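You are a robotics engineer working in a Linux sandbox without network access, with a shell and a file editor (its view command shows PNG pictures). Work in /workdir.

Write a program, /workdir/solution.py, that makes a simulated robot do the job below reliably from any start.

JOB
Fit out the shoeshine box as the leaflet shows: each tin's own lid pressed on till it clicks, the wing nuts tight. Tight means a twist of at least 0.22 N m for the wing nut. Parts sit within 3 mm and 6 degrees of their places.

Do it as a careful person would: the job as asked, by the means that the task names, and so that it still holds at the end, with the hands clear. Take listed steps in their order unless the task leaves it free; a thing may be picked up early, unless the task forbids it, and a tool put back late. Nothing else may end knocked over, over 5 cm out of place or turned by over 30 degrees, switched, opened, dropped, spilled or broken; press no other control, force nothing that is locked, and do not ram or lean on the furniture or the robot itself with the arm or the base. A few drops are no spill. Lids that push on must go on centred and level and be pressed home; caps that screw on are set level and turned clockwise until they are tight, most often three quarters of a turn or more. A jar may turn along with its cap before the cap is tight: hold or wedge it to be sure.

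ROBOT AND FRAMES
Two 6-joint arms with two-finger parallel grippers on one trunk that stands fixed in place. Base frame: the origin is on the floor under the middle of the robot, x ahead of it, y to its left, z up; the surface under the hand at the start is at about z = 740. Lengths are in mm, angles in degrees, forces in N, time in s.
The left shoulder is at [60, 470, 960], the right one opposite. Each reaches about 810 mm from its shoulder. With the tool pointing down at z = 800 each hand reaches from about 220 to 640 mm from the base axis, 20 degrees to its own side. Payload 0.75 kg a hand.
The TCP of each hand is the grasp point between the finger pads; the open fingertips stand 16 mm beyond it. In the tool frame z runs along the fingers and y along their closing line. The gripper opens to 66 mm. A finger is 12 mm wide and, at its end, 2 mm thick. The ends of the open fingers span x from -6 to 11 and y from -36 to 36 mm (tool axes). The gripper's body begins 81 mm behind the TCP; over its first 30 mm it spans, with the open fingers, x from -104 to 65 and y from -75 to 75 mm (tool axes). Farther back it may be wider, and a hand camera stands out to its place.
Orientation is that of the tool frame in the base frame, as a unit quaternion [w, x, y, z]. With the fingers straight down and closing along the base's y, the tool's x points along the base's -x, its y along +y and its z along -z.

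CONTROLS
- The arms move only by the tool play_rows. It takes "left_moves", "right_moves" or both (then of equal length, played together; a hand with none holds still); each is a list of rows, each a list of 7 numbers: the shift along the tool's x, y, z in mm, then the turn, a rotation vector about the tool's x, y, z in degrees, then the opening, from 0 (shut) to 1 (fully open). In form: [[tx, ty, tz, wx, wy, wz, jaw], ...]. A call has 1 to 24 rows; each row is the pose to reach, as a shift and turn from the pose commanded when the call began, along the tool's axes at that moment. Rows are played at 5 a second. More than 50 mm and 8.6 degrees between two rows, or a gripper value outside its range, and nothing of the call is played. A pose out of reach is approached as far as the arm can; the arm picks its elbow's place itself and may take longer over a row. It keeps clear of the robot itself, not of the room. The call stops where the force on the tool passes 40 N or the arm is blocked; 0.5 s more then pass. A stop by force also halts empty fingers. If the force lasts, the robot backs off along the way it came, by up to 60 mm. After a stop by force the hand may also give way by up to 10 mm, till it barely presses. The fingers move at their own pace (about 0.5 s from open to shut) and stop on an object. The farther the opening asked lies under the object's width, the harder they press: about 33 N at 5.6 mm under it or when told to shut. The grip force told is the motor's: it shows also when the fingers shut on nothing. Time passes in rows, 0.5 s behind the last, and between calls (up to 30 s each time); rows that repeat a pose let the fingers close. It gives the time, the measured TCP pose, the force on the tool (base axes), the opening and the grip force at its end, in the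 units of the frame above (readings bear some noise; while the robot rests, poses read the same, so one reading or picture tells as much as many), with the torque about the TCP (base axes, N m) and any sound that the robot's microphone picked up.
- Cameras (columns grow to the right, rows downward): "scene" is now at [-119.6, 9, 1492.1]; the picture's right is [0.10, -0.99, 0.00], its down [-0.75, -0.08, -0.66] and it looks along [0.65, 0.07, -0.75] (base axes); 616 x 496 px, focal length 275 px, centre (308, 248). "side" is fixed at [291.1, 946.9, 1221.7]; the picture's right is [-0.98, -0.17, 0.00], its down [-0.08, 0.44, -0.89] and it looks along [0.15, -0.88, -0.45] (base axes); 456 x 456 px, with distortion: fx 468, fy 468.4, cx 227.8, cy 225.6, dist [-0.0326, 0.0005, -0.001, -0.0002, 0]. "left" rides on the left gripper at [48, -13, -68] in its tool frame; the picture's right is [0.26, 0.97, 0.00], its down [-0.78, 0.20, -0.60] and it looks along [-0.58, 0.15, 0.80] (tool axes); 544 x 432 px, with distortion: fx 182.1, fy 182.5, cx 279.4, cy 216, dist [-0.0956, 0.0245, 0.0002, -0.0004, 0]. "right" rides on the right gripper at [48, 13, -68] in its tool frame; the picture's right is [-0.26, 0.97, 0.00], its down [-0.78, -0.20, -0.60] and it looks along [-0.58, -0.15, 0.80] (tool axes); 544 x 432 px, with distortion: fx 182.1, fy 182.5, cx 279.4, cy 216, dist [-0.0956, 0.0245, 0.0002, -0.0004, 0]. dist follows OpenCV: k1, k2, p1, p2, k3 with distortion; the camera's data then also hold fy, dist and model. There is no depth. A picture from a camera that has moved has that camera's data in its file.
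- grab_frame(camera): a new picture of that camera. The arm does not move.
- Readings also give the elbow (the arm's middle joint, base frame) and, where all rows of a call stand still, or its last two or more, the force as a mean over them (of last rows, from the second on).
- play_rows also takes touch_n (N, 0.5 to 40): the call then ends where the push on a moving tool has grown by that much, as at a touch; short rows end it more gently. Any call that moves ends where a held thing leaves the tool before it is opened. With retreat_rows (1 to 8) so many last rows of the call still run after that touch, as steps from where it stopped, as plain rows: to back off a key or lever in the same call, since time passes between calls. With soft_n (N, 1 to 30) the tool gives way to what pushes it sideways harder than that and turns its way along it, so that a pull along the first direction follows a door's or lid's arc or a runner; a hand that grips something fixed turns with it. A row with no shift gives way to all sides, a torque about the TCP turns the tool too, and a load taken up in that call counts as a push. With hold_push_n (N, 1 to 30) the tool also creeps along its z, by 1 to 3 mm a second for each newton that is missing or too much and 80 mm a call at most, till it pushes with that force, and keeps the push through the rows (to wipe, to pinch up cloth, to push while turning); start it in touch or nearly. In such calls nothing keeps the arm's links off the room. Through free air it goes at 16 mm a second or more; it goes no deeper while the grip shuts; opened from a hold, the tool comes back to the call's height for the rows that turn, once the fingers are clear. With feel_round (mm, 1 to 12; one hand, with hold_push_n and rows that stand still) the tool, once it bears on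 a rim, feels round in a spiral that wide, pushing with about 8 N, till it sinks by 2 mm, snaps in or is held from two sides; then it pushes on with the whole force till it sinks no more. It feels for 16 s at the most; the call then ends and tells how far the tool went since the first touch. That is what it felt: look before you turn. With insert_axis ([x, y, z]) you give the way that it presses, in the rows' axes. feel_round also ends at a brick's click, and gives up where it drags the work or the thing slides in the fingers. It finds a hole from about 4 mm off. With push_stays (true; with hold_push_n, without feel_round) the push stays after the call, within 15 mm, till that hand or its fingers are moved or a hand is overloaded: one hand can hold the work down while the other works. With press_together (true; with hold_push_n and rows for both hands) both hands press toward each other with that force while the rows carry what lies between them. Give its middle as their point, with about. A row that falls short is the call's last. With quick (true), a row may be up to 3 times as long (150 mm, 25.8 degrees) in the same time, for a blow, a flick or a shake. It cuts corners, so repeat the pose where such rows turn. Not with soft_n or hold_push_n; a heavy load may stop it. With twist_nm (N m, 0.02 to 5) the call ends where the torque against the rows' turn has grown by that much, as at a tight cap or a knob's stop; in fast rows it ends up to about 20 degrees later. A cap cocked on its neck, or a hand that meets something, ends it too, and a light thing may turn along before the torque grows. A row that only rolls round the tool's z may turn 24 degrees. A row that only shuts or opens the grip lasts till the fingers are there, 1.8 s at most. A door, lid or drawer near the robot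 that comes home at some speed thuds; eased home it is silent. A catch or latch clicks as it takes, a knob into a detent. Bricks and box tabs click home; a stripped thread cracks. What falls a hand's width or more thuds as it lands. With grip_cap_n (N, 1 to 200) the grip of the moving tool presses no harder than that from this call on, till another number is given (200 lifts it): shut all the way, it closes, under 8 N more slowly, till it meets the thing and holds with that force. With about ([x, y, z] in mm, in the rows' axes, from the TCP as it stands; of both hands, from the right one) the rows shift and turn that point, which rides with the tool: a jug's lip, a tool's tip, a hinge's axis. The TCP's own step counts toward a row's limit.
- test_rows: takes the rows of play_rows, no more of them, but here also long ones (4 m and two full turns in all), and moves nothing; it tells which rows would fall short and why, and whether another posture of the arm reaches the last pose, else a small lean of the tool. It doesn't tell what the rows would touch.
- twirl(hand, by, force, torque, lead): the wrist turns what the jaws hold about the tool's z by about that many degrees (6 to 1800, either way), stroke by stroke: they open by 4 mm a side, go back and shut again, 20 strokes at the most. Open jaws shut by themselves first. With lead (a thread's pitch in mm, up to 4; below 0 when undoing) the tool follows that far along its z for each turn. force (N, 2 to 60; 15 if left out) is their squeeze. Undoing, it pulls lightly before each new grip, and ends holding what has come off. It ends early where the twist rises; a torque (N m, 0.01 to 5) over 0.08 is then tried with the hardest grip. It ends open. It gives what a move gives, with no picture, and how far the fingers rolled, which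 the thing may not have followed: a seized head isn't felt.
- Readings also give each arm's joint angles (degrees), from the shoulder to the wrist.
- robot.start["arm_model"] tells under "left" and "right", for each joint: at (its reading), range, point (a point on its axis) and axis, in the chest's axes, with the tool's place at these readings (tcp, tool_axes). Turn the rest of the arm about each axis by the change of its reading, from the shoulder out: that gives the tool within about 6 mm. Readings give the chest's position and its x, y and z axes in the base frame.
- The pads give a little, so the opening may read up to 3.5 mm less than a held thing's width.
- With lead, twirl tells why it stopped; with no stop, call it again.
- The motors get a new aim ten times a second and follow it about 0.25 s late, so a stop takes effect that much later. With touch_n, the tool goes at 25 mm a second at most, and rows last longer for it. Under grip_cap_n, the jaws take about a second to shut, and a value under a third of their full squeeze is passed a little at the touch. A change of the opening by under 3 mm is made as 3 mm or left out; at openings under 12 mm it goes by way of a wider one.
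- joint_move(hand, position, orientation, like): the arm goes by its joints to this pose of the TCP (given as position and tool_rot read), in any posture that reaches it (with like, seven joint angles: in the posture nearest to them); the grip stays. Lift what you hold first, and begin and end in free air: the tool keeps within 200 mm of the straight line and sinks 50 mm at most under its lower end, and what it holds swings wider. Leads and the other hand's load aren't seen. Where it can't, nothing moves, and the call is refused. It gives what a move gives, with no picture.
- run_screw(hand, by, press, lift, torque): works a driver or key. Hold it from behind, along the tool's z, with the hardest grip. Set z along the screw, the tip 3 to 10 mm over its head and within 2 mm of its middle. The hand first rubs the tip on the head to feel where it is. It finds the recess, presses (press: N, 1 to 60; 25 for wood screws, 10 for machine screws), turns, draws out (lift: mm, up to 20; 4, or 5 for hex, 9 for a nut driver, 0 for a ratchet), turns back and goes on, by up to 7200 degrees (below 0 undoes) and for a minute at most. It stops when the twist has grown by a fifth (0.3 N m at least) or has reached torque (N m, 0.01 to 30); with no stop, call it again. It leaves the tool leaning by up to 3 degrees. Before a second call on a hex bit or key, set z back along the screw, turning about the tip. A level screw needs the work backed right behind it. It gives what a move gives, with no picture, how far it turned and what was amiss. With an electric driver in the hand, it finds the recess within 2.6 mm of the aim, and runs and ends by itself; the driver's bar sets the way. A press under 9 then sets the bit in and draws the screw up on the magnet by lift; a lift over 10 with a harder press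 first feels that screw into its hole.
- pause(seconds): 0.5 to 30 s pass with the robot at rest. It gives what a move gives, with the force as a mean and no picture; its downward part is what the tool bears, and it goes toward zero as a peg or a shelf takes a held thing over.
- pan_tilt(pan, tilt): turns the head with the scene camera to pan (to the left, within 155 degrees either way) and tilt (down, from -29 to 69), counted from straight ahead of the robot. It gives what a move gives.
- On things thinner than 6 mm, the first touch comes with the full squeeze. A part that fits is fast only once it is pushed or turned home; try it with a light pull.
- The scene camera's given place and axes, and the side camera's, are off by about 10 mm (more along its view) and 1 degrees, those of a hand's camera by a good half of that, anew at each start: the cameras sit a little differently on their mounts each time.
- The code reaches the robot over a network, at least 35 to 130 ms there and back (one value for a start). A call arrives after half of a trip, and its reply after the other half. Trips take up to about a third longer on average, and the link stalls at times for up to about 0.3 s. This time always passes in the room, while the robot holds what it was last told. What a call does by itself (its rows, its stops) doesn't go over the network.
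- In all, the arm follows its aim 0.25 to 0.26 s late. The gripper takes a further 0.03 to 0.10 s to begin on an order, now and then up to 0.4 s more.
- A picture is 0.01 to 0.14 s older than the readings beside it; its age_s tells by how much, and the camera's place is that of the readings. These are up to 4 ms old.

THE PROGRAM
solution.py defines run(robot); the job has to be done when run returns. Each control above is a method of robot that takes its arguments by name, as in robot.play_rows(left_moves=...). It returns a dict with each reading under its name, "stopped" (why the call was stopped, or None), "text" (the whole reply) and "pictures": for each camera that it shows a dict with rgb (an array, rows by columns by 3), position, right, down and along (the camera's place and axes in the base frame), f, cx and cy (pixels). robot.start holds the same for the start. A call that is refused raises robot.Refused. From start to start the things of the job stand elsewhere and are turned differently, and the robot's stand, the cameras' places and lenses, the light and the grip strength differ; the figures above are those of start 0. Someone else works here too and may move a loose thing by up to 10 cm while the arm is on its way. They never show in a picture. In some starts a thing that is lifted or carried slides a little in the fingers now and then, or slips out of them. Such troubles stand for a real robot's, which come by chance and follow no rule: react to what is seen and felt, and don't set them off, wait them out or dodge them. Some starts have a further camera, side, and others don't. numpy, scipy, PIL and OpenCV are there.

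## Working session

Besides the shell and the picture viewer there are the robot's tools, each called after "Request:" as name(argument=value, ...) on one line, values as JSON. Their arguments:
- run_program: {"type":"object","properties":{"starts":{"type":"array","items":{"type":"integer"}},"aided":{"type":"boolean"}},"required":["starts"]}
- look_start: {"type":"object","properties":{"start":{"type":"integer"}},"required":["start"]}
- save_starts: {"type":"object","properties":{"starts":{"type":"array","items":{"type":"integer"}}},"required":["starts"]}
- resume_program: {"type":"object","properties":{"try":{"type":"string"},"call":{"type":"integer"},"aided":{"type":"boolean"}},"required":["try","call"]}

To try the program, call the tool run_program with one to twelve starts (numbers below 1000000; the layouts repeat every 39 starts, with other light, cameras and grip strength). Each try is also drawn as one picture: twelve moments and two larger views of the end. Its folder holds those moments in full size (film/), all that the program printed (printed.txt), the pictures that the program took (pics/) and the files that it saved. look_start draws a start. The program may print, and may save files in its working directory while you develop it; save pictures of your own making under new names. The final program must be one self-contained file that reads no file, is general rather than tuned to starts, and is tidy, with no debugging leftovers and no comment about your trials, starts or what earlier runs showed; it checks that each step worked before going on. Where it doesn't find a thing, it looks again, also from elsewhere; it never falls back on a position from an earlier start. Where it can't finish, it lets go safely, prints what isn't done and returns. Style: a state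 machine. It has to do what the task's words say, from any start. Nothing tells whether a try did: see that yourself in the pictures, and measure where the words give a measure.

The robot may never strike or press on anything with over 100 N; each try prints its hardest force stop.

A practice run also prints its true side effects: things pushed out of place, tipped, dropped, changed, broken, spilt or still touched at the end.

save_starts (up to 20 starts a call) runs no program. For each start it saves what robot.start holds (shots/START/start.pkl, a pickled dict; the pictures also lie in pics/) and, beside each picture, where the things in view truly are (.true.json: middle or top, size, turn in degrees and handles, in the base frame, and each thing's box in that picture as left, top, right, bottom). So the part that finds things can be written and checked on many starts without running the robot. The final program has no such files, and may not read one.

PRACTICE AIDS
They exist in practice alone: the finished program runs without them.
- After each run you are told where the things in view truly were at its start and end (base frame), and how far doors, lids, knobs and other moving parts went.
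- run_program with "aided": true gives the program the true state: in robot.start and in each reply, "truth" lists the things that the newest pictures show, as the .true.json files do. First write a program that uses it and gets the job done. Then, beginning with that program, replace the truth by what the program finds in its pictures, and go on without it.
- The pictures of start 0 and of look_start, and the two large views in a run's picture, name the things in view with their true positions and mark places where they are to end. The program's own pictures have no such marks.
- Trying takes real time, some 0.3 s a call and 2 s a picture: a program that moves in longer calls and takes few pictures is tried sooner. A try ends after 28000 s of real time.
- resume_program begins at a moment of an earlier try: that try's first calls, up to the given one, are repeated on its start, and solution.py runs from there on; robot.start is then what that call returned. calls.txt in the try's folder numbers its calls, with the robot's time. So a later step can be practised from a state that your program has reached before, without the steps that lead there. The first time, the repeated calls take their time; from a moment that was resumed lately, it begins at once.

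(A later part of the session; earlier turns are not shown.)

```bash
cd /workdir && cat src/d_shapes.py src/d_skins.py
```

```text
# ---------------------------------------------------------------- the things and the gripper (mm)

TABLE_Z, TABLE_HALF = 740.0, vec(360, 625)
DECK_Z, POCKET_Z, WALL_Z, GABLE_Z, STUD_Z = 12.0, 5.0, 43.7, 121.7, 149.6
STUD_X, ROW_Y, POCKET_X, CROSS_X, DAUBER_X = 148.0, 39.0, 95.0, 47.0, 21.0
PEG_LENGTH, BAR_HEIGHT = 12.0, 16.0
ROUND_KINDS = ("tin", "lid", "bottle", "dauber")


def box_shape():
    """Origin under its middle, x along it, the tins' row and the label toward -y."""
    s = Shape()
    x_out, x_in, y_out, y_in, y_top, y_foot = 153.0, 143.15, 85.8, 76.1, 25.7, 75.8
    s.outline([(-x_out, -y_out, 0), (x_out, -y_out, 0), (x_out, y_out, 0), (-x_out, y_out, 0)])
    s.outline([(-x_in, -y_in, DECK_Z), (x_in, -y_in, DECK_Z), (x_in, y_in, DECK_Z), (-x_in, y_in, DECK_Z)])
    s.solid(corners((-x_in, x_in), (-y_in, y_in), (0, POCKET_Z - 0.5)))
    for a in (-1, 1):
        s.solid(corners((-x_out, x_out), (a * y_out, a * y_in), (0, WALL_Z)))
        s.line((-x_out, a * y_out, WALL_Z), (x_out, a * y_out, WALL_Z))
        s.line((-x_in, a * y_in, WALL_Z), (x_in, a * y_in, WALL_Z))
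        faces = (a * x_out, a * x_in)
        s.solid(np.vstack([corners(faces, (-y_foot, y_foot), (0, WALL_Z)), corners(faces, (-y_top, y_top), [GABLE_Z])]))
        s.outline(corners(faces, (-y_top, y_top), [GABLE_Z])[[0, 1, 3, 2]])
        s.cone(2.9, GABLE_Z, 2.9, STUD_Z, (a * STUD_X, 0))
        s.ring(2.9, STUD_Z, (a * STUD_X, 0))
        s.well(19.9, DECK_Z, POCKET_Z, (a * POCKET_X, ROW_Y))
        s.well(6.0, DECK_Z, POCKET_Z, (a * DAUBER_X, ROW_Y))
        for b in (-1, 1):
            s.line((a * x_out, b * y_out, 0), (a * x_out, b * y_out, WALL_Z))
            s.line((a * x_in, b * y_in, DECK_Z), (a * x_in, b * y_in, WALL_Z))
            s.line((a * x_out, b * y_out, WALL_Z), (a * x_out, b * y_foot, WALL_Z))
            s.block((a * x_in, a * (x_in - 9)), (b * 2.5, b * 8.5), (DECK_Z, WALL_Z), foot=0)
            for x in faces:
                s.line((x, b * y_foot, WALL_Z), (x, b * y_top, GABLE_Z))
            for c in (-1, 1):
                s.block(a * CROSS_X + c * vec(2.5, 8.5), (b * y_in, b * (y_in - 6)), (DECK_Z, WALL_Z), foot=0)
    for x in (-POCKET_X, 0, POCKET_X):
        s.well(28.3, DECK_Z, POCKET_Z, (x, -ROW_Y))
    return s.done()


def divider_shape(half, notches, notches_up):
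    s = Shape()
    whole, notched = (0, 36) if notches_up else (36, 0)
    cuts = [-half] + [x + side for x in notches for side in (-2.5, 2.5)] + [half]
    s.solid(corners((-half, half), (-2, 2), (whole, 18)))
    for xs in zip(cuts[::2], cuts[1::2]):
        s.solid(corners(xs, (-2, 2), (18, notched)))
    for y in (-2.05, 2.05):
        s.line((-half, y, whole), (half, y, whole))
        for a, b in zip(cuts[::2], cuts[1::2]):
            s.line((a + 2, y, notched), (b - 2, y, notched))
        for x in (-half, half):
            s.line((x, y, 0), (x, y, 36))
        for x in cuts[1:-1]:
            s.line((x, y, 18), (x, y, 18 + (notched - 18) * 0.85), spacing=5)
        for x in notches:
            s.line((x - 2.5, y, 18), (x + 2.5, y, 18))
    for x in (-half, half):
        s.line((x, -2, 36), (x, 2, 36), 2)
    return s.done()


def tin_shape():
    s = Shape()
    s.cone(27.2, 0, 27.2, 22)
    s.ring(27.2, 0)
    s.ring(27.2, 13, weight=0.5)
    s.ring(27.0, 22)
    return s.done()


def lid_shape():
    s = Shape()
    s.cone(28.8, 0, 28.8, 10)
    s.ring(28.8, 0)
    s.ring(28.6, 10)
    s.ring(25.0, 10, weight=0.7)
    return s.done()


def bottle_shape():
    s = Shape()
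    s.cone(19, 0, 19, 54)
    s.cone(19, 54, 13, 65)
    s.cone(14, 65, 13, 88)
    for radius, z, weight in ((18.5, 0, 0.5), (19, 12, 1), (19, 45, 1), (19, 54, 0.5), (14, 65, 1), (13, 88, 0.5)):
        s.ring(radius, z, weight=weight)
    return s.done()


def dauber_shape():
    s = Shape()
    s.cone(5.4, 0, 5.4, 57)
    s.cone(10.4, 57, 10.4, 68.3)
    s.cone(10.4, 68.3, 12.6, 84)
    for radius, z, weight in ((5.4, 0, 1), (10.4, 57, 0.5), (10.4, 68.3, 1), (12.6, 84, 1)):
        s.ring(radius, z, weight=weight)
    return s.done()


def nut_shape():
    s = Shape()
    s.cone(8.8, 0, 7.15, 11)
    s.ring(8.8, 0)
    s.ring(7.15, 11)
    s.ring(3.2, 11, weight=2)
    wing = [(8.4, 0.6), (14.2, 6.0), (18.0, 15.0), (15.1, 19.4), (9.6, 19.0), (6.5, 11.0)]
    for a in (-1, 1):
        s.solid([(a * x, y, z) for x, z in wing for y in (-1.56, 1.56)])
        for y in (-1.56, 1.56):
            for (x0, z0), (x1, z1) in zip(wing, wing[1:]):
                s.line((a * x0, y, z0), (a * x1, y, z1), spacing=3)
    return s.done(5)


def plank_shape(half_length, half_width, height, holes):
    s = Shape()
    s.block((-half_length, half_length), (-half_width, half_width), (0, height))
    for x, radius in holes:
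        s.ring(radius, height, (x, 0), 2)
    return s.done()


def rounded(half_length, half_width, radius, z):
    rim = circle(radius, z, count=16) @ rz(11.25).T
    return rim + np.sign(rim) * vec(half_length - radius, half_width - radius, 0)


def pad_shape():
    """Origin at the height of its pegs' ends."""
    s = Shape()
    s.solid(np.vstack([rounded(75, 28, 13, PEG_LENGTH), rounded(75, 28, 13, 21)]))
    s.solid(np.vstack([rounded(74, 27.3, 12, 21), rounded(74, 27.3, 12, 24.5)]))
    s.outline(rounded(75, 28, 13, PEG_LENGTH))
    s.outline(rounded(74, 27.3, 12, 24.5))
    for x in (-45, 45):
        s.cone(3.5, 0, 3.5, PEG_LENGTH, (x, 0))
    return s.done()


def rack_shape():
    s = Shape()
    s.block((-75, 75), (-61.7, 61.7), (0, 6), sides=0)
    for xs in ((-60, -40), (40, 60)):
        for ys in ((-61.7, -45), (-39, -3), (3, 39), (45, 61.7)):
            s.block(xs, ys, (6, 18), foot=0.5)
    return s.done()


def table_shape():
    """The edges of its top, and the room beside and behind it, which the arms keep out of."""
    s = Shape()
    top = corners((-TABLE_HALF[0], TABLE_HALF[0]), (-TABLE_HALF[1], TABLE_HALF[1]), [0])
    s.outline(top[[0, 1, 3, 2]], spacing=30)
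    s.line(top[0] - 30 * EZ, top[1] - 30 * EZ, spacing=30)
    s.solid(np.vstack([top - 25 * EZ, top - 30 * EZ]))
    for side in (-1, 1):
        s.solid(corners((-600, 500), side * (TABLE_HALF[1] + vec(70, 200)), (0, 700)))
    s.solid(corners((TABLE_HALF[0], 500), (-700, 700), (0, 700)))
    return s.done(400)


def leaflet_shape():
    """Origin under the middle of its lower edge; it leans back along x."""
    s = Shape()
    sheet = at(pose((0, 0, 4), ry(30)), corners((0, 3), (-210, 210), (0, 297)))
    s.solid(sheet)
    s.outline(sheet[[0, 1, 3, 2]], spacing=20)
    return s.done(20)


def finger_edges(opening):
    """The fingers' edges and screw holes in the tool frame, to find the hand camera's place on its mount."""
    s = Shape()
    for side in (-1, 1):
        def on(x, z, out=0.0):
            return vec(x, side * (opening / 2 + 0.1 * (16 - z) + out), z)
        for a, b in ((on(-2.5, 16.1), on(7.4, 16.1)), (on(-2.5, 16.1), on(-26.2, -49.6)),
                     (on(1.26, -1.45), on(-18.25, -55.5)), (on(1.26, -1.45), on(9.5, -43.1)),
                     (on(-18.25, -55.5), on(10.4, -55.6)), (on(7.4, 16.1, 2.0), on(16.8, -31.6, 18.5))):
            s.line(a, b, spacing=4)
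        s.line(on(7.4, 16.1), on(18.4, -39.3), 0.5, 4)
        for x in (-12.8, -0.8, 11.2):
            for c, d, _ in circle(1.0, 0, count=8):
                s.rows.append(np.r_[on(x + c, -61.9) + EZ * d, -0.4 * d, 0, 0.4 * c, 1])
        s.solid([on(-2.3, 16.1, 0.1), on(7.2, 16.1, 0.1), on(7.2, 16.1, 0.5), on(18.1, -39.3, 0.1),
                 on(16.3, -31.6, 17.5), on(15.4, -39.3, 0.1)])
        for profile, inner in ((((18.4, -39.6), (26.4, -47.6), (26.4, -54.6), (20.4, -59.6), (16.4, -51.6)), 0.2),
                               (((19.4, -57.6), (19.4, -81.6), (-16.6, -81.6), (-16.6, -57.6)), 1.5)):
            s.solid([on(x, z, out) for x, z in profile for out in (inner, 21)])
    return s.done()


@functools.lru_cache(maxsize=None)
def fingers_shape(opening):
    s = Shape()
    for side in (-1, 1):
        def level(xs, inner, outer, *zs):
            return corners(xs, side * (opening / 2 + vec(inner, outer)), zs)
        waist = level((-21.3, 17.8), 5.2, 24.8, -36)
        s.solid(np.vstack([level((-2.5, 7.4), 0, 2, 16), waist]))
        s.solid(np.vstack([waist, level((-26.5, 26.5), 6, 25.5, -48, -56), level((-19, 21), 7, 25, -80)]))
    return s.done(6)


def hand_shape():
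    """The gripper without its fingers: rail, cameras and wrist."""
    s = Shape()
    s.solid(corners((-35, 27), (-75, 75), (-108, -79)))
    s.solid(corners((-104, -30), (-25, 25), (-130, -81)))
    s.solid(corners((33, 64), (-25, 25), (-88, -59)))
    s.solid(np.vstack([circle(48, -100, count=8), circle(48, -235, count=8)]))
    return s.done(14)


def trunk_shape():
    s = Shape()
    s.solid(corners((-200, 176), (-602, 602), (700, 833)))
    return s.done(60)


def link_shape(length, radius):
    s = Shape()
    s.solid(np.vstack([circle(radius, -radius, count=8), circle(radius, length + radius / 2, count=8)]))
    return s.done(25)


HAND_SHAPE, FOREARM_SHAPE, UPPER_ARM_SHAPE = hand_shape(), link_shape(FOREARM, 40), link_shape(UPPER_ARM, 50)
TRUNK_SHAPE = trunk_shape()
SHAPES = {
    "table": table_shape(),
    "leaflet": leaflet_shape(),
    "box": box_shape(),
    "long": divider_shape(141, (-CROSS_X, CROSS_X), True),
    "short": divider_shape(75, (0,), False),
    "tin": tin_shape(),
    "lid": lid_shape(),
    "bottle": bottle_shape(),
    "dauber": dauber_shape(),
    "bar": plank_shape(166, 27, BAR_HEIGHT, ((-STUD_X, 3.5), (-45, 4), (45, 4), (STUD_X, 3.5))),
    "nut": nut_shape(),
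    "pad": pad_shape(),
    "rack": rack_shape(),
    "rest": plank_shape(140.5, 36.4, 20, ()),
}


# ---------------------------------------------------------------- finding things by their colours

# Each paint beside the table's: log lightness, red over green, green over blue; then the spread of each.
PAINTS = {
    "table": (0.0, 0.0, 0.0, 0.16, 0.022, 0.026),
    "wear": (0.03, 0.12, 0.11, 0.13, 0.08, 0.08),
    "teak": (-0.43, 0.38, 0.34, 0.28, 0.055, 0.1),
    "cedar": (-0.02, 0.34, 0.31, 0.13, 0.04, 0.06),
    "pine": (0.08, 0.19, 0.29, 0.27, 0.05, 0.08),
    "ply": (-0.15, 0.22, 0.29, 0.24, 0.035, 0.055),
    "black": (-0.85, 0.04, 0.03, 0.22, 0.03, 0.035),
    "lacquer": (-0.6, 0.04, 0.02, 0.22, 0.025, 0.03),
    "brown": (-0.58, 0.3, 0.17, 0.18, 0.08, 0.08),
    "tan": (-0.23, 0.36, 0.26, 0.2, 0.1, 0.11),
    "cream": (0.38, 0.045, 0.24, 0.13, 0.035, 0.055),
    "ivory": (0.4, 0.04, 0.11, 0.14, 0.028, 0.055),
    "white": (0.36, 0.04, 0.03, 0.15, 0.025, 0.04),
    "steel": (-0.3, 0.07, 0.09, 0.25, 0.05, 0.08),
    "blue": (-0.22, -0.33, -0.46, 0.22, 0.14, 0.12),
    "red": (-0.42, 1.0, 0.07, 0.25, 0.24, 0.05),
    "beech": (-0.29, 0.18, 0.22, 0.22, 0.045, 0.07),
    "bristle": (-0.48, 0.145, 0.1, 0.17, 0.04, 0.04),
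    "brass": (-0.6, 0.14, 0.35, 0.35, 0.06, 0.16),
}
ANY_COLOUR = 10.0


def likeness(colours, paint):
    """How densely the colours of a paint (or of one paint for each spot) lie at these colours."""
    mean, spread = np.split(np.asarray(paint, np.float32), 2, axis=-1)
    return 1 / (1 + (((colours - mean) / spread) ** 2).sum(-1) / 6) ** 4 / spread.prod(-1)


def bareness(colours):
    return likeness(colours, PAINTS["table"]) + 0.12 * likeness(colours, PAINTS["wear"])


class Skin:
    """Painted spots on a thing as it rests, and spots round it where the table should show."""

    def __init__(self, kind, bands, top=(), rest=None, count=80, halo=7.0):
        """bands gives the paints up to each height, top those of the top face out to each radius."""
        self.rest = np.eye(4) if rest is None else rest
        shape, random = SHAPES[kind], np.random.default_rng(1)
        hulls = [ConvexHull(solid) for solid in shape.solids]
        faces = np.vstack([hull.points[hull.simplices] for hull in hulls])
        normals = np.vstack([hull.equations[:, :3] for hull in hulls])
        areas = np.linalg.norm(np.cross(faces[:, 1] - faces[:, 0], faces[:, 2] - faces[:, 0]), axis=1)
        areas *= np.maximum(0, 1 + 1.5 * normals @ self.rest[2, :3])
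        drawn = random.choice(len(faces), 3 * count, p=areas / areas.sum())
        points, normals = np.einsum("nk,nkd->nd", random.dirichlet([1.3] * 3, len(drawn)), faces[drawn]), normals[drawn]
        paints = [next(paint for radius, paint in top if norm(p[:2]) < radius) if top and n[2] > 0.9
                  else next(paint for height, paint in bands if p[2] < height) for p, n in zip(points, normals)]
        kept = [k for k, p in enumerate(points + 0.5 * normals) if paints[k] and shape.distance(p[None], 1) > 0.2][:count]
        self.paints = np.array([PAINTS[paints[k]] for k in kept], np.float32)
        self.points, self.normals = at(self.rest, points[kept]), normals[kept] @ self.rest[:3, :3].T

        body = at(self.rest, shape.points)
        hull = ConvexHull(body[:, :2])
        sides = body[hull.simplices, :2]
        lengths = np.linalg.norm(sides[:, 0] - sides[:, 1], axis=1)
        drawn = random.choice(len(sides), 48, p=lengths / lengths.sum())
        outward, behind = hull.equations[drawn, :2], np.arange(len(drawn)) % 2
        rim = np.einsum("nk,nkd->nd", random.dirichlet([1, 1], len(drawn)), sides[drawn]) + halo * outward
        self.halo = np.column_stack([rim, behind * body[:, 2].max()])
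        self.halo_normals = np.column_stack([outward * (1 - 2 * behind[:, None]), 0 * behind])
        self.extent = float(np.linalg.norm(body[:, :2], axis=1).max())
        self.width = 2 * float(-hull.equations[:, 2].max())
        self.turns = 40 if kind == "leaflet" else 180 if kind not in ROUND_KINDS else 360 * (self.rest[2, 2] ** 2 < 0.5)


class Sight:
    """A view made ready for a search: its colours beside the table's, and how far it sees past known things."""

    def __init__(self, view, screens):
        self.view, self.eye = view, view.frame().T
        self.rays = view.rays(np.stack(np.meshgrid(np.arange(0, view.width, 3), np.arange(0, view.height, 3)), -1))
        self.depth = np.full(self.rays.shape[:2], np.inf, np.float32)
        for screen in screens:
            self.cover(*screen)
        sinking = self.rays @ self.eye[2, :3]
        reach = (self.eye[2, 3] - TABLE_Z) / np.maximum(-sinking, 1e-3)
        spots = at(self.eye, self.rays * reach[..., None])
        bare = (reach < self.depth) & (abs(spots[..., 0] - 510) < 190) & (abs(spots[..., 1]) < 570)
        self.usable = bare.sum() > 100
        self.colours = np.log(view.tone + 0.04) @ np.array([[1 / 3, 1, 0], [1 / 3, -1, 1], [1 / 3, 0, -1]], np.float32)
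        samples = self.colours[::3, ::3][bare | ~self.usable]
        table = np.diag(np.percentile(samples, (55, 25, 25), axis=0))
        for _ in range(6):
            table = np.average(samples, 0, likeness(samples - table, PAINTS["table"]))
        self.colours -= table.astype(np.float32)
        self.bare = bareness(self.colours)

    def cover(self, shape, T, margin):
        """Put in a known shape at the pose T (camera's frame)."""
        middle, back = at(T, shape.middle), inv(T)
        across = np.linalg.norm(np.cross(self.rays, middle), axis=2) / np.linalg.norm(self.rays, axis=2)
        near = across < shape.radius + 3 * margin
        if near.any():
            found = shape.depths(back[:3, 3], self.rays[near] @ back[:3, :3].T, margin + 1.5)
            self.depth[near] = np.minimum(self.depth[near], found)

    def locate(self, points):
        """The pixels (rows, columns) of points in the camera's frame, and which of them can be seen."""
        pixels = self.view.project(points)
        seen = (points[..., 2] > 12) & self.view.inside(pixels)
        u, v = np.moveaxis(np.where(seen[..., None], pixels + 0.5, 0).astype(np.int32), -1, 0)
        return (v, u), seen & (points[..., 2] < self.depth[(v + 1) // 3, (u + 1) // 3])

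    def agreement(self, skin, places, count=None):
        """For each place (x, y, z, yaw): the votes for a skin there, and the share of it that can be seen."""
        back, angles = inv(self.eye), np.radians(places[:, 3:])
        cos, sin = np.cos(angles), np.sin(angles)

        def turned(v):
            return np.stack([cos * v[:, 0] - sin * v[:, 1], sin * v[:, 0] + cos * v[:, 1], 0 * cos + v[:, 2]], -1)

        toward = self.eye[:3, 3] - places[:, :3]
        toward /= np.linalg.norm(toward, axis=1, keepdims=True)
        facing = np.maximum(np.einsum("hnd,hd->hn", turned(skin.normals[:count]), toward), 0)
        facing /= facing.sum(1, keepdims=True) + 1e-6
        index, seen = self.locate(at(back, places[:, None, :3] + turned(skin.points[:count])))
        like = likeness(self.colours[index], skin.paints[:count])
        votes = ((2 * like / (like + self.bare[index] + ANY_COLOUR) - 1) * facing * seen).sum(1)
        share = (facing * seen).sum(1)
        if count is None and skin.turns != 40:
            facing = np.einsum("hnd,hd->hn", turned(skin.halo_normals), toward) > -0.05
            index, seen = self.locate(at(back, places[:, None, :3] + turned(skin.halo)))
            covered = ANY_COLOUR / (self.bare[index] + ANY_COLOUR)
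            votes -= 0.8 * share * (covered * facing * seen).sum(1) / ((facing * seen).sum(1) + 3)
        return votes, share


def poll(sights, skin, places, count=None):
    """The mean vote of several sights for each place; it fades where little of the skin is seen."""
    votes, shares = np.zeros(len(places)), np.full(len(places), 0.4)
    for sight in sights:
        points = at(inv(sight.eye), places[:, :3])
        near = (points[:, 2] > 0) & sight.view.inside(sight.view.project(points), -150)
        vote, share = sight.agreement(skin, places[near], count)
        votes[near] += vote
        shares[near] += share
    return votes / shares


def seek(sights, skin, allowed, heights=(TABLE_Z,), count=3):
    """The best few poses for a skin, with their votes, wherever allowed(points) lets it be."""
    pitch = float(np.clip(skin.width / 4, 4.5, 20))
    swing = min(30.0, 1.5 * math.degrees(pitch / skin.extent))
    spots = corners(np.arange(200, 900, pitch), np.arange(-700, 700, pitch), heights)
    spots = spots[allowed(spots)]
    yaws = np.arange(-skin.turns / 2, skin.turns / 2 + 1e-3, swing)
    places = np.column_stack([np.repeat(spots, len(yaws), 0), np.tile(yaws, len(spots))]).astype(np.float32)
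    for used, kept in ((4, 8000), (16, 600), (None, 200)):
        if len(places):
            parts = np.array_split(places, 1 + len(places) // 20000)
            places = places[np.argsort(-np.hstack([poll(sights, skin, part, used) for part in parts]))[:kept]]
    found = []
    while len(places) and len(found) < count:
        close = np.linalg.norm(places[:, :2] - places[0, :2], axis=1) < 4 * pitch
        close &= abs(wrap(places[:, 3] - places[0, 3], max(skin.turns, 180))) < 3 * swing
        group, places = places[close][:6], places[~close]
        for scale in (0.5, 0.25, 0.12):
            jitter = RANDOM.normal(size=(60, 4)) * vec(pitch, pitch, 0, min(swing, skin.turns)) * scale
            group = np.vstack([group, np.resize(group, jitter.shape) + jitter])
            votes = poll(sights, skin, group)
            group = group[np.argsort(-votes)[:6]]
        found.append((float(votes.max()), flat(*group[0]) @ skin.rest))
    return [entry for entry in found if entry[0] > max(vote for vote, _ in found) - 0.25]


DISC_PAINTS = {"black": ("black", "black", "lacquer"), "brown": ("brown", "brown", "tan"), "neutral": ("steel", "cream", "ivory")}


@functools.lru_cache(maxsize=None)
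def skin_of(kind, colour=None):
    if kind == "tin":
        band, polish, _ = DISC_PAINTS[colour]
        return Skin(kind, ((13, band), (99, "steel")), ((99, polish),))
    if kind == "lid":
        lacquer = DISC_PAINTS[colour][2]
        return Skin(kind, ((99, None),), ((0 if colour == "neutral" else 14, None), (99, lacquer)))
    if kind == "bottle":
        body = "white" if colour == "blue" else "brown"
        return Skin(kind, ((12, body), (45, None), (65, body), (99, colour)))
    if kind == "dauber":
        return Skin(kind, ((68.3, "beech"), (99, "bristle")))
    if kind == "pad":
        return Skin(kind, ((21, "teak"), (99, "black")))
    paint = {"box": "teak", "bar": "cedar", "rack": "ply", "nut": "brass", "leaflet": "white"}.get(kind, "pine")
    return Skin(kind, ((999, paint),), count=160 if kind in ("box", "leaflet") else 80)
```

```bash
cd /workdir && cat src/e_cell.py src/f_plan.py src/g_find.py
```

```text
# ---------------------------------------------------------------- the arms, the things and looking at them

FULL_OPENING = 66.0
FLAT = 0.02


class Thing:
    """A thing's pose: on the table, in a hand or in the box, whichever is its parent."""

    def __init__(self, cell, name, kind, colour=None):
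        self.filter, self.name, self.kind, self.colour = cell.filter, name, kind, colour
        self.shape, self.parent, self.local = SHAPES[kind], None, None
        self.part = self.filter.enrol(self, np.zeros(6))

    def correct(self, change):
        if self.local is not None:
            self.local = self.local @ step(change)

    def put(self, parent, local, *deviations):
        self.parent, self.local = parent, local
        self.filter.fade(self.part, 0.0)
        self.filter.loosen(self.part, *deviations)

    def hand_to(self, parent, *deviations):
        """Let the thing, as it lies, go along with another parent from now on."""
        self.put(parent, inv(parent.T) @ self.T if parent else self.T, *deviations)

    @property
    def known(self):
        return self.local is not None

    @property
    def T(self):
        return self.parent.T @ self.local if self.parent else self.local

    def frame(self):
        return (self.parent.frame() if self.parent else self.filter.origin()).then(self.local, self.part)


class Mount:
    """Where a camera truly sits in the frame that carries it."""

    def __init__(self, cell, local, *deviations):
        self.local, self.part = local, cell.filter.enrol(self, *deviations)

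    def correct(self, change):
        self.local = self.local @ step(change)


class Arm:
    """One arm: the errors of its readings, the slack of its joints, and its moves."""

    DRIFT = vec(0.05, 0.08, 0.08, 0.15, 0.15, 0.15)
    JITTER = vec(0.08, 0.09, 0.12, 0.2, 0.15, 0.2)

    def __init__(self, cell, hand):
        self.cell, self.hand, self.filter = cell, hand, cell.filter
        start = cell.robot.start
        self.take_readings(start)
        self.opening = FULL_OPENING
        self.slack, self.doubt = self.dead_band(self.q)[0], np.ones(6)
        self.offsets, self.drift = np.zeros(6), np.zeros(6)
        self.part = self.filter.enrol(self, (0.8, 0.6, 0.7, 2.2, 1.9, 2.8), self.DRIFT)
        self.base = Mount(cell, pose(SHOULDER[hand]), (6, 3, 2, 0.3, 0.3, 0.01))
        self.camera_read, self.pictures = inv(self.read) @ View(start["pictures"][hand]).read, 1
        self.camera = Mount(cell, self.camera_read, (3.5, 3.5, 5.5, 0.4, 0.4, 0.4))

    def take_readings(self, reply):
        w, x, y, z = reply[self.hand + "_tool_rot"]
        self.locate(pose(reply[self.hand + "_position"], Rotation.from_quat([x, y, z, w]).as_matrix()))
        self.width = reply[self.hand + "_gripper_width"]
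        self.force = vec(*reply[self.hand + "_wrist_force"])

    def take_camera_place(self, place):
        """A picture tells the camera's place, and with it the tool's, once more."""
        self.pictures += 1
        self.camera_read = blend(self.camera_read, inv(self.read) @ place, 1 / self.pictures)
        before = self.q
        self.locate(blend(self.read, place @ inv(self.camera_read), 0.5))
        self.slack += before - self.q

    def locate(self, read):
        self.read, self.q = read, joints_for(self.hand, read)

    def correct(self, change):
        self.offsets, self.drift = self.offsets + change[:6], self.drift + change[6:]

    def tool_at(self, q):
        """The tool's true pose when the joints read q."""
        return self.base.local @ pose(-SHOULDER[self.hand]) @ forward(self.hand, q + self.offsets + self.drift)

    @property
    def T(self):
        return self.tool_at(self.q)

    @property
    def held(self):
        return next((thing for thing in self.cell.things if thing.known and thing.parent is self), None)

    def frame(self, q=None):
        q = (self.q if q is None else q) + self.offsets + self.drift
        tool, slopes = forward(self.hand, q), jacobian(self.hand, q)
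        frame = self.filter.origin().then(self.base.local, self.base.part).then(pose(-SHOULDER[self.hand]) @ tool)
        frame.slope[:, self.part] += np.tile(np.vstack([tool[:3, :3].T @ slopes[:3], tool[:3, :3].T @ slopes[3:]]), 2)
        return frame

    def camera_frame(self, q):
        return self.frame(q).then(self.camera.local, self.camera.part)

    def joints(self, T):
        """The readings at which the tool truly has the pose T; None where the arm can't get there."""
        q = joints_for(self.hand, pose(SHOULDER[self.hand]) @ inv(self.base.local) @ T)
        if q is None:
            return None
        q = q - self.offsets - self.drift
        return q if (q > JOINT_LOW).all() and (q < JOINT_HIGH).all() else None

    def bodies(self, q=None, opening=None):
        """The shapes of fingers, hand, forearm and upper arm with their poses."""
        q = self.q if q is None else q
        tool, points = self.tool_at(q), arm_chain(self.hand, q + self.offsets)[1]
        opening = self.width if opening is None else opening
        return [(fingers_shape(round(max(opening, 0))), tool), (HAND_SHAPE, tool),
                (FOREARM_SHAPE, pointing(points[2], points[3])), (UPPER_ARM_SHAPE, pointing(points[1], points[2]))]

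    def dead_band(self, q):
        """How far each joint's aim lies beyond it at rest: the middle of that range and half its width."""
        tool = forward(self.hand, q)
        reach = norm((at(tool, (0, 0, -100)) - SHOULDER[self.hand])[:2]) / 100
        return vec(0, -0.2 * reach, -0.3, 0, -0.08, 0), vec(0.13, 0.16 * reach, 0.35, 0.12, 0.17, 0.12)

    def rows(self, path, opening):
        """Rows that take the joints along path: each joint is led by its slack, the way it has to go."""
        begin = inv(forward(self.hand, self.q + self.slack))
        here, slack, heading, rows = self.q.copy(), self.slack.copy(), np.zeros(6), []
        for q in path:
            moving = np.abs(q - here) > 0.025
            middle, half = self.dead_band(q)
            heading[moving] = np.sign(q - here)[moving]
            slack[moving], here[moving] = (middle + heading * half)[moving], q[moving]
            rows.append(np.r_[unstep(begin @ forward(self.hand, here + slack)), opening / FULL_OPENING].tolist())
        return rows, here + slack, heading

    def arrived(self, reply, aim=None, heading=None, free=False):
        """Take in the readings after a move. One through free air shows where the joints' aim really lies."""
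        before = self.q
        self.take_readings(reply)
        went, (middle, half) = self.q - before, self.dead_band(self.q)
        if aim is None:
            self.slack, self.doubt = middle, np.ones(6)
        else:
            self.slack, self.doubt = aim - self.q, self.doubt + (0.02 * norm(went)) ** 2 + 0.0005
        if free:
            moved = (went * heading > 0.06) | (np.abs(went) > 1.5)
            likely = np.where(moved, middle + heading * half, np.clip(self.slack, middle - half, middle + half))
            gain = self.doubt / (self.doubt + self.JITTER ** 2)
            self.slack += gain * (likely - self.slack)
            self.doubt *= 1 - gain * moved
        keep = math.exp(-norm(went) / 40 - 0.01)
        drift = slice(self.part.start + 6, self.part.stop)
        self.drift *= keep
        self.filter.fade(drift, keep)
        self.filter.loosen(drift, self.DRIFT * math.sqrt(1 - keep ** 2))

    def follow(self, path, opening=None, free=True, **options):
        return self.cell.play({self: (path, self.opening if opening is None else opening)}, free, **options)

    def line(self, T, pace=20.0, start=None):
        """Joint readings along the straight way to T, about pace mm apart; None where it leaves the reach."""
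        start = self.T if start is None else start
        way, twist = T[:3, 3] - start[:3, 3], rotvec(start[:3, :3].T @ T[:3, :3])
        count = max(1, math.ceil(norm(way) / pace), math.ceil(norm(twist) / min(5.5, pace)))
        path = [self.joints(pose(start[:3, 3] + way * share, start[:3, :3] @ turn(twist * share)))
                for share in np.arange(1, count + 1) / count]
        return None if any(q is None for q in path) else path

    def go(self, T, pace=20.0, opening=None, free=True, **options):
        path = self.line(T, pace)
        if path is None:
            raise Trouble(f"the {self.hand} arm can't reach there")
        return self.follow(path, opening, free, **options)

    def grip(self, opening, **options):
        return self.follow([self.q], opening, False, **options)


def pointing(start, end):
    z = unit(end - start)
    x = unit(np.cross(z, EY + 0.01 * EX))
    return pose(start, np.column_stack([x, np.cross(z, x), z]))


class Trouble(Exception):
    """A step did not go as planned."""


class Cell:
    """The robot and everything that is known about the things before it."""

    def __init__(self, robot):
        self.robot, self.filter = robot, Filter()
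        self.arms = {hand: Arm(self, hand) for hand in SIDE}
        self.head = Mount(self, np.eye(4), (7, 7, 15, 0.9, 0.9, 0.9))
        self.things = []

    def add(self, name, kind, colour=None):
        self.things.append(Thing(self, name, kind, colour))
        return self.things[-1]

    def first(self, kind):
        return next(thing for thing in self.things if thing.kind == kind)

    def play(self, moves, free=True, **options):
        """Play equally long paths on one or both arms; moves maps an arm to its path and opening."""
        length = len(next(iter(moves.values()))[0])
        for first in range(0, length, 24):
            plans = {arm: arm.rows(path[first:first + 24], opening) for arm, (path, opening) in moves.items()}
            reply = self.robot.play_rows(**{arm.hand + "_moves": plan[0] for arm, plan in plans.items()}, **options)
            for arm, (_, aim, heading) in plans.items():
                arm.opening = moves[arm][1]
                if reply["stopped"] or "hold_push_n" in options:
                    arm.arrived(reply)
                else:
                    arm.arrived(reply, aim, heading, free)
            if reply["stopped"]:
                break
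        return reply

    def picture(self, arm=None):
        """A new picture from a hand's camera or the head's, with a function that gives the camera's frame."""
        name = arm.hand if arm else "scene"
        view = View(self.robot.grab_frame(camera=name)["pictures"][name])
        view.arm = arm
        if arm:
            arm.take_camera_place(view.read)
            view.frame = functools.partial(arm.camera_frame, arm.q)
        else:
            view.frame = lambda: self.filter.origin().then(view.read).then(self.head.local, self.head.part)
        view.postures = {other: (other.q, other.width) for other in self.arms.values()}
        return view

    def screens(self, view, but=()):
        """All that may hide something in a view, in the camera's frame."""
        back, found = inv(view.frame().T), []
        for arm, posture in view.postures.items():
            bodies = [(shape, back @ T, 0.7 if arm is view.arm else 6.0) for shape, T in arm.bodies(*posture)]
            found += bodies[:1] if arm is view.arm else bodies
        found.append((TRUNK_SHAPE, back, 3.0))
        return found + [(t.shape, back @ t.T, 0.3) for t in self.things if t.known and t not in but]

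    def measure(self, view, thing, least=0.5):
        """Fit a thing in a view and take the fit in if it is good. Gives the fit, or None if too little shows."""
        def predict():
            return thing.frame().seen_from(view.frame())
        frame = predict()
        fit = fit_shape(view, thing.shape, frame.T, self.filter.spread(frame), self.screens(view, [thing]))
        if fit is None or fit.amount < 5:
            return None
        if fit.score > least:
            distance = norm(at(fit.T, thing.shape.middle))
            self.filter.observe(predict, fit, variances([0.08 + distance / 1500] * 3, [0.06] * 3))
        return fit

    def measure_fingers(self, view):
        """Find the camera's place on its mount from the fingers in its picture."""
        def predict():
            return view.arm.frame().seen_from(view.frame())
        frame = predict()
        fit = fit_shape(view, finger_edges(view.arm.width), frame.T, self.filter.spread(frame), good=0.78)
        if fit and fit.score > 0.66:
            self.filter.observe(predict, fit, variances([0.35] * 3, [0.15] * 3))
        return fit

    def look(self, arm, *things):
        view = self.picture(arm)
        return [self.measure(view, thing) for thing in things]


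# ---------------------------------------------------------------- choosing grasps and ways

PINCH = vec(2.4, 0, 14)
SHUT = 0.0
HAND_MARGIN, ARM_MARGIN, TRAVEL_MARGIN = 2.0, 15.0, 14.0


def leaning(heading, lean):
    """The tool pointing down, then swung by lean about its closing line toward the heading."""
    return rz(heading) @ ry(-lean) @ DOWN


class Grasp:
    """A pose of the tool in a thing's frame, with the thing's width there and the openings to come and go."""

    def __init__(self, point, lean, width, play, cost=0.0, heading=0.0):
        self.tool = pose(point, leaning(heading, lean)) @ pose(-PINCH)
        self.lean, self.width, self.cost = lean, width, cost + (min(abs(lean), 50) / 22) ** 2
        self.wide, self.loose = min(FULL_OPENING, width + play), min(FULL_OPENING, width + 3)


def grasps_of(kind):
    leans = range(-45, 46, 5)
    if kind == "long":
        return [Grasp((0, 0, 23), lean, 4, 14) for lean in leans]
    if kind == "short":
        return [Grasp((x, 0, 23), lean, 4, 14) for lean in leans for x in (-20, 20)]
    if kind == "tin":
        return [Grasp((0, 0, 18), lean, 54.4, 12) for lean in leans]
    if kind == "lid":
        return [Grasp((0, 0, 4.2 + abs(lean) / 25), lean, 57.6, 12) for lean in leans]
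    if kind == "bottle":
        return [Grasp((0, 0, 70), lean, 28, 20) for lean in range(-60, 61, 5)]
    if kind == "dauber":
        return [Grasp((0, 0, 64), lean, 21, 24) for lean in range(-60, 61, 5)]
    if kind == "bar":
        return [Grasp((0, 0, 6.5), lean, 54, 12) for lean in leans]
    if kind == "pad":
        return [Grasp((0, 0, 16.5), lean, 56, 12) for lean in leans]
    return [Grasp((0, 0, 4 + abs(lean) / 18), lean, 16.5, 14) for lean in leans]


GRASPS = {kind: grasps_of(kind) for kind in SHAPES}
TWINS = {kind: [flat(0, 0, 0, yaw) for yaw in range(0, 360, 5 if kind in ROUND_KINDS else 180)] for kind in SHAPES}
Stance = collections.namedtuple("Stance", "cost twin tool drop", defaults=[0])
Plan = collections.namedtuple("Plan", "cost arm grasp pick place")


def strain(q):
    """How awkward a posture is: near the end of the reach, of a joint's range, or with a straight wrist."""
    short = vec(58 - q[2], 35 - q[4], q[4] - 105, abs(q[5]) - 135, abs(q[3]) - 70) / vec(9, 10, 6, 14, 20)
    return float((np.maximum(short, 0) ** 2).sum())


class Planner:
    """Finds grasps and ways on which an arm and its load touch nothing."""

    def __init__(self, cell):
        self.cell = cell

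    def obstacles(self, arm, but=()):
        found = [(t.shape, t.T, 0.0) for t in self.cell.things if t.known and t.parent is not arm and t not in but]
        for other in self.cell.arms.values():
            if other is not arm:
                found += [(shape, T, 8.0) for shape, T in other.bodies()]
        return found + [(TRUNK_SHAPE, np.eye(4), 10.0)]

    @staticmethod
    def clearance(arm, q, opening, obstacles, enough, load=None):
        """The least gap, up to enough, between the arm at the readings q and the table or an obstacle."""
        bodies = [body + (margin,) for body, margin in zip(arm.bodies(q, opening), (0, HAND_MARGIN, ARM_MARGIN))]
        if load:
            bodies.append((load.shape, bodies[0][1] @ load.local, 0))
        for shape, T, margin in bodies:
            enough = min(enough, (shape.points @ T[2, :3]).min() + T[2, 3] - TABLE_Z - margin + 2 * (margin == 0))
            for other, place, more in obstacles:
                if enough < 0:
                    return enough
                enough = gap_between(shape, T, other, place, enough + margin + more) - margin - more
        return enough

    @staticmethod
    def stances(arm, grasp, place, kind):
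        """The twins of a thing at place with which the arm reaches a grasp and above it, the easiest first."""
        found = []
        for twin in TWINS[kind]:
            tool = place @ twin @ grasp.tool
            q = arm.joints(tool) if tool[2, 2] < -0.4 else None
            above = None if q is None else arm.joints(raised(tool, 60))
            if above is not None and abs(above - q).max() < 60:
                found.append(Stance(max(strain(q), strain(above)), twin, tool))
        return sorted(found, key=lambda stance: stance.cost)

    def best_stance(self, arm, stances, opening, obstacles, bound, wanted, drops=(0,)):
        """Of some stances the cheapest under bound, counting gaps under wanted and the height to let go from."""
        best = None
        for stance in stances:
            for drop in drops:
                cost, q = stance.cost + 0.6 * (drop - drops[0]), arm.joints(raised(stance.tool, drop))
                if cost >= bound or q is None:
                    break
                gap = self.clearance(arm, q, opening, obstacles, wanted)
                cost += 8 * (1 - gap / wanted) ** 2
                if gap > 0.3 and cost < bound:
                    bound, best = cost, Stance(cost, stance.twin, stance.tool, drop)
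                if gap < -0.6 * (drops[-1] - drop) - 3:
                    break
        return best

    def choose(self, arm, thing, goal=None, drops=(0,), bound=25.0):
        """The best way to take a thing and bring it to goal, or None."""
        obstacles, best = self.obstacles(arm, [thing]), None
        for grasp in sorted(GRASPS[thing.kind], key=lambda g: g.cost):
            picks = self.stances(arm, grasp, thing.T, thing.kind) if grasp.cost < bound else []
            if not picks:
                continue
            cost, place = grasp.cost, None
            if goal is not None:
                places, left = self.stances(arm, grasp, goal, thing.kind), bound - cost - picks[0].cost
                place = self.best_stance(arm, places, grasp.loose, obstacles, left, 3.0, drops)
                if place is None:
                    continue
                cost += place.cost
            pick = self.best_stance(arm, picks, grasp.wide, obstacles, bound - cost, 4.0)
            if pick is not None:
                bound = cost + pick.cost
                best = Plan(bound, arm, grasp, pick, place)
        return best

    def sweep(self, arm, start, end):
        """Joint readings from start to end, so close that each step fits in a row."""
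        poses = [arm.tool_at(start + (end - start) * share) for share in np.linspace(0, 1, 9)]
        steps = [unstep(inv(a) @ b) for a, b in zip(poses, poses[1:])]
        count = math.ceil(8 * max(max(norm(d[:3]) / 32, norm(d[3:]) / 5.8) for d in steps) + 1e-6)
        return [start + (end - start) * (k + 1) / count for k in range(count)]

    def way(self, arm, T, opening):
        """A free path to the tool pose T: up as far as needed, across, and down. None if there is none."""
        obstacles, load, ends = self.obstacles(arm), arm.held, (arm.T, T)
        gaps = [self.clearance(arm, q, opening, obstacles, TRAVEL_MARGIN, load) for q in (arm.q, arm.joints(T))]

        def free(q):
            here = arm.tool_at(q)
            margin = min(TRAVEL_MARGIN, *(gap - 1.5 + 0.12 * norm(unstep(inv(end) @ here) * vec(1, 1, 1, 2, 2, 2))
                                          for gap, end in zip(gaps, ends)))
            return self.clearance(arm, q, opening, obstacles, margin + 1, load) > margin

        def leg(end, height, freedom):
            rise = max(0.0, height - end[2, 3])
            inward = unit((SHOULDER[arm.hand] - end[:3, 3]) * vec(1, 1, 0))
            bend = raised(end, min(rise, RANDOM.uniform(10, 70) if freedom else 999))
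            aside = freedom * (inward * RANDOM.uniform(0, 120) + vec(*RANDOM.normal(0, 25, 2), 0))
            swing = freedom * (np.cross(EZ, inward) * RANDOM.uniform(0, 20) + EZ * RANDOM.normal(0, 15))
            top = pose(end[:3, 3] + EZ * rise + aside, turn(swing) @ end[:3, :3])
            parts = [arm.line(bend, 24, end) if rise else [], arm.line(top, 24, bend) if freedom else []]
            if None not in parts and all(free(q) for q in (parts[0] + parts[1])[::-1]):
                return [arm.joints(end)] + parts[0] + parts[1]
            return None

        for freedom, tries in ((0, 1), (0.5, 4), (1, 8)):
            for height in np.repeat(np.arange(min(end[2, 3] for end in ends), TABLE_Z + 360, 25), tries):
                up = leg(ends[0], height, freedom * RANDOM.integers(2))
                down = up and leg(ends[1], height, freedom * RANDOM.integers(2))
                across = down and self.sweep(arm, arm.q if len(up) == 1 else up[-1], down[-1])
                if across and all(free(across[k]) for k in RANDOM.permutation(len(across))):
                    return up[1:] + across + down[-2::-1]
        return None

    def travel(self, arm, T, opening=None):
        opening = arm.opening if opening is None else opening
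        path = None if arm.joints(T) is None else self.way(arm, T, max(opening, arm.width))
        if path is None:
            raise Trouble(f"the {arm.hand} arm has no free way")
        reply = arm.follow(path, opening)
        if reply["stopped"]:
            raise Trouble(f"the {arm.hand} arm was stopped on its way")


# ---------------------------------------------------------------- keeping track of the things

SURVEY = (((310, 420, 1000), -5, 5, 0), ((470, 370, 1000), -10, 30, 0),
          ((420, 170, 1000), -40, 25, 35), ((330, 90, 960), -55, 12, -15))
LANDMARKS = ("leaflet", "box", "bar")
RACK_SLOTS = [flat(0, y, 6) for y in (42, 0, -42)]
LEAST_VOTE = {"leaflet": 0.0, "long": 0.0, "short": 0.0, "bottle": 0.05}


class Finder:
    """Looks for things by their colours, and makes sure of them by their edges."""

    def __init__(self, cell):
        self.cell, self.table = cell, cell.add("table", "table")

    def room_for(self, thing, near=None):
        """A test of where a thing may stand: on the table, in no other thing, and close to near if given."""
        others = [t for t in self.cell.things if t.known and t not in (thing, self.table) and not t.parent
                  and {t.kind, thing.kind} != {"pad", "rest"}]
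        margin = 0.4 * skin_of(thing.kind, thing.colour).width

        def allowed(spots):
            on = at(inv(self.table.T), spots)
            free = (abs(on[:, 1]) < TABLE_HALF[1]) & (on[:, 0] > -TABLE_HALF[0]) & (on[:, 0] < 190)
            for other in others:
                on = at(inv(other.T), spots)[:, :2]
                if other.kind in ROUND_KINDS:
                    free &= np.linalg.norm(on, axis=1) > other.shape.high[0] + margin
                else:
                    free &= ((on < other.shape.low[:2] - margin) | (on > other.shape.high[:2] + margin)).any(1)
            return free if near is None else free & (np.linalg.norm(spots[:, :2] - near[:2], axis=1) < 170)
        return allowed

    def edge_score(self, thing, T, views, deviations):
        """How well a thing at about T would lie on the edges in some views. Nothing is taken in."""
        thing.put(None, T, *deviations)
        fits = [fit for fit in (self.cell.measure(view, thing, least=2) for view in views) if fit]
        thing.local = None
        amounts = [min(fit.amount, 80) for fit in fits]
        return (sum(fit.score * amount for fit, amount in zip(fits, amounts)) + 0.55 * 20) / (sum(amounts) + 20)

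    def candidates(self, thing, sights, near):
        """Poses where a thing may be, with their votes."""
        skin, rack = skin_of(thing.kind, thing.colour), self.cell.first("rack")
        if thing.kind in ("long", "short") and rack.known:
            dividers = [t for t in self.cell.things if t.kind in ("long", "short") and t.known]
            slots = [rack.T @ slot for slot in RACK_SLOTS]
            slots = [T for T in slots if all(norm((T - t.T)[:3, 3]) > 20 for t in dividers)]
            return [(poll(sights, skin, np.r_[T[:3, 3], yaw_of(T)][None])[0], T) for T in slots]
        found = seek(sights, skin, self.room_for(thing, near), [TABLE_Z + 5 * (thing.kind == "pad")])
        return [(vote, T @ flat(0, 0, 0, yaw)) for vote, T in found for yaw in (0, 180)[:1 + (thing.kind == "box")]]

    def find(self, things, sights, near=None):
        """Of things that may be taken for one another, find the likeliest. Gives that one, or None."""
        views, rated = [sight.view for sight in sights], []
        for thing in things:
            doubt = self.doubt(thing, len(views) == 1 and thing.kind in LANDMARKS)
            for vote, T in self.candidates(thing, sights, near):
                score = self.edge_score(thing, T, views, doubt)
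                DEBUG.append((thing.name, vote, score, T))
                if vote > LEAST_VOTE.get(thing.kind, 0.15) and score > (0.3 if thing.kind == 'nut' else 0.5):
                    rated.append((vote + 2 * score, thing, T, doubt))
        if not rated:
            return None
        _, thing, T, doubt = max(rated, key=lambda entry: entry[0])
        thing.put(None, T, *doubt)
        for view in sorted(views, key=lambda view: norm((view.frame().T - T)[:3, 3])):
            self.cell.measure(view, thing)
        for sight in sights:
            sight.cover(thing.shape, inv(sight.eye) @ thing.T, 2.5)
        return thing

    @staticmethod
    def doubt(thing, wide=False):
        """How far a thing may be from where its colours put it."""
        if thing.kind == "pad":
            return 6, 6, 5, 14, 5, 4
        shift, yaw = (20, 3) if wide else (3, 15) if thing.kind == "nut" else (3, 2)
        return shift, shift, FLAT, FLAT, FLAT, FLAT if thing.kind in ROUND_KINDS else yaw

    def sights(self, views):
        sights = [Sight(view, self.cell.screens(view)) for view in views]
        return [sight for sight in sights if sight.usable]

    def find_all(self, things, views, near=None):
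        """Look for those things that are not known, in this order; a tin and its lid are told apart together."""
        sights = self.sights(views) if not all(thing.known for thing in things) else []
        for thing in things if sights else []:
            while not thing.known:
                alike = [t for t in things if not t.known and
                         (t is thing or {t.kind, thing.kind} == {"tin", "lid"} and t.colour == thing.colour)]
                if not self.find(alike, sights, near):
                    break

    def find_landmarks(self, view):
        self.table.put(None, flat(620, 0, TABLE_Z), 50, 40, FLAT, FLAT, FLAT, 1.5)
        self.cell.measure(view, self.table)
        self.find_all([self.cell.first(kind) for kind in LANDMARKS], [view])

    def calibrate(self, view):
        """Learn an arm's errors and its camera's place from the fingers and the large things in its picture."""
        self.cell.measure_fingers(view)
        for thing in [self.cell.first(kind) for kind in ("box", "bar", "leaflet", "table")]:
            if thing.known:
                self.cell.measure(view, thing, 0.62)


DEBUG = []
```

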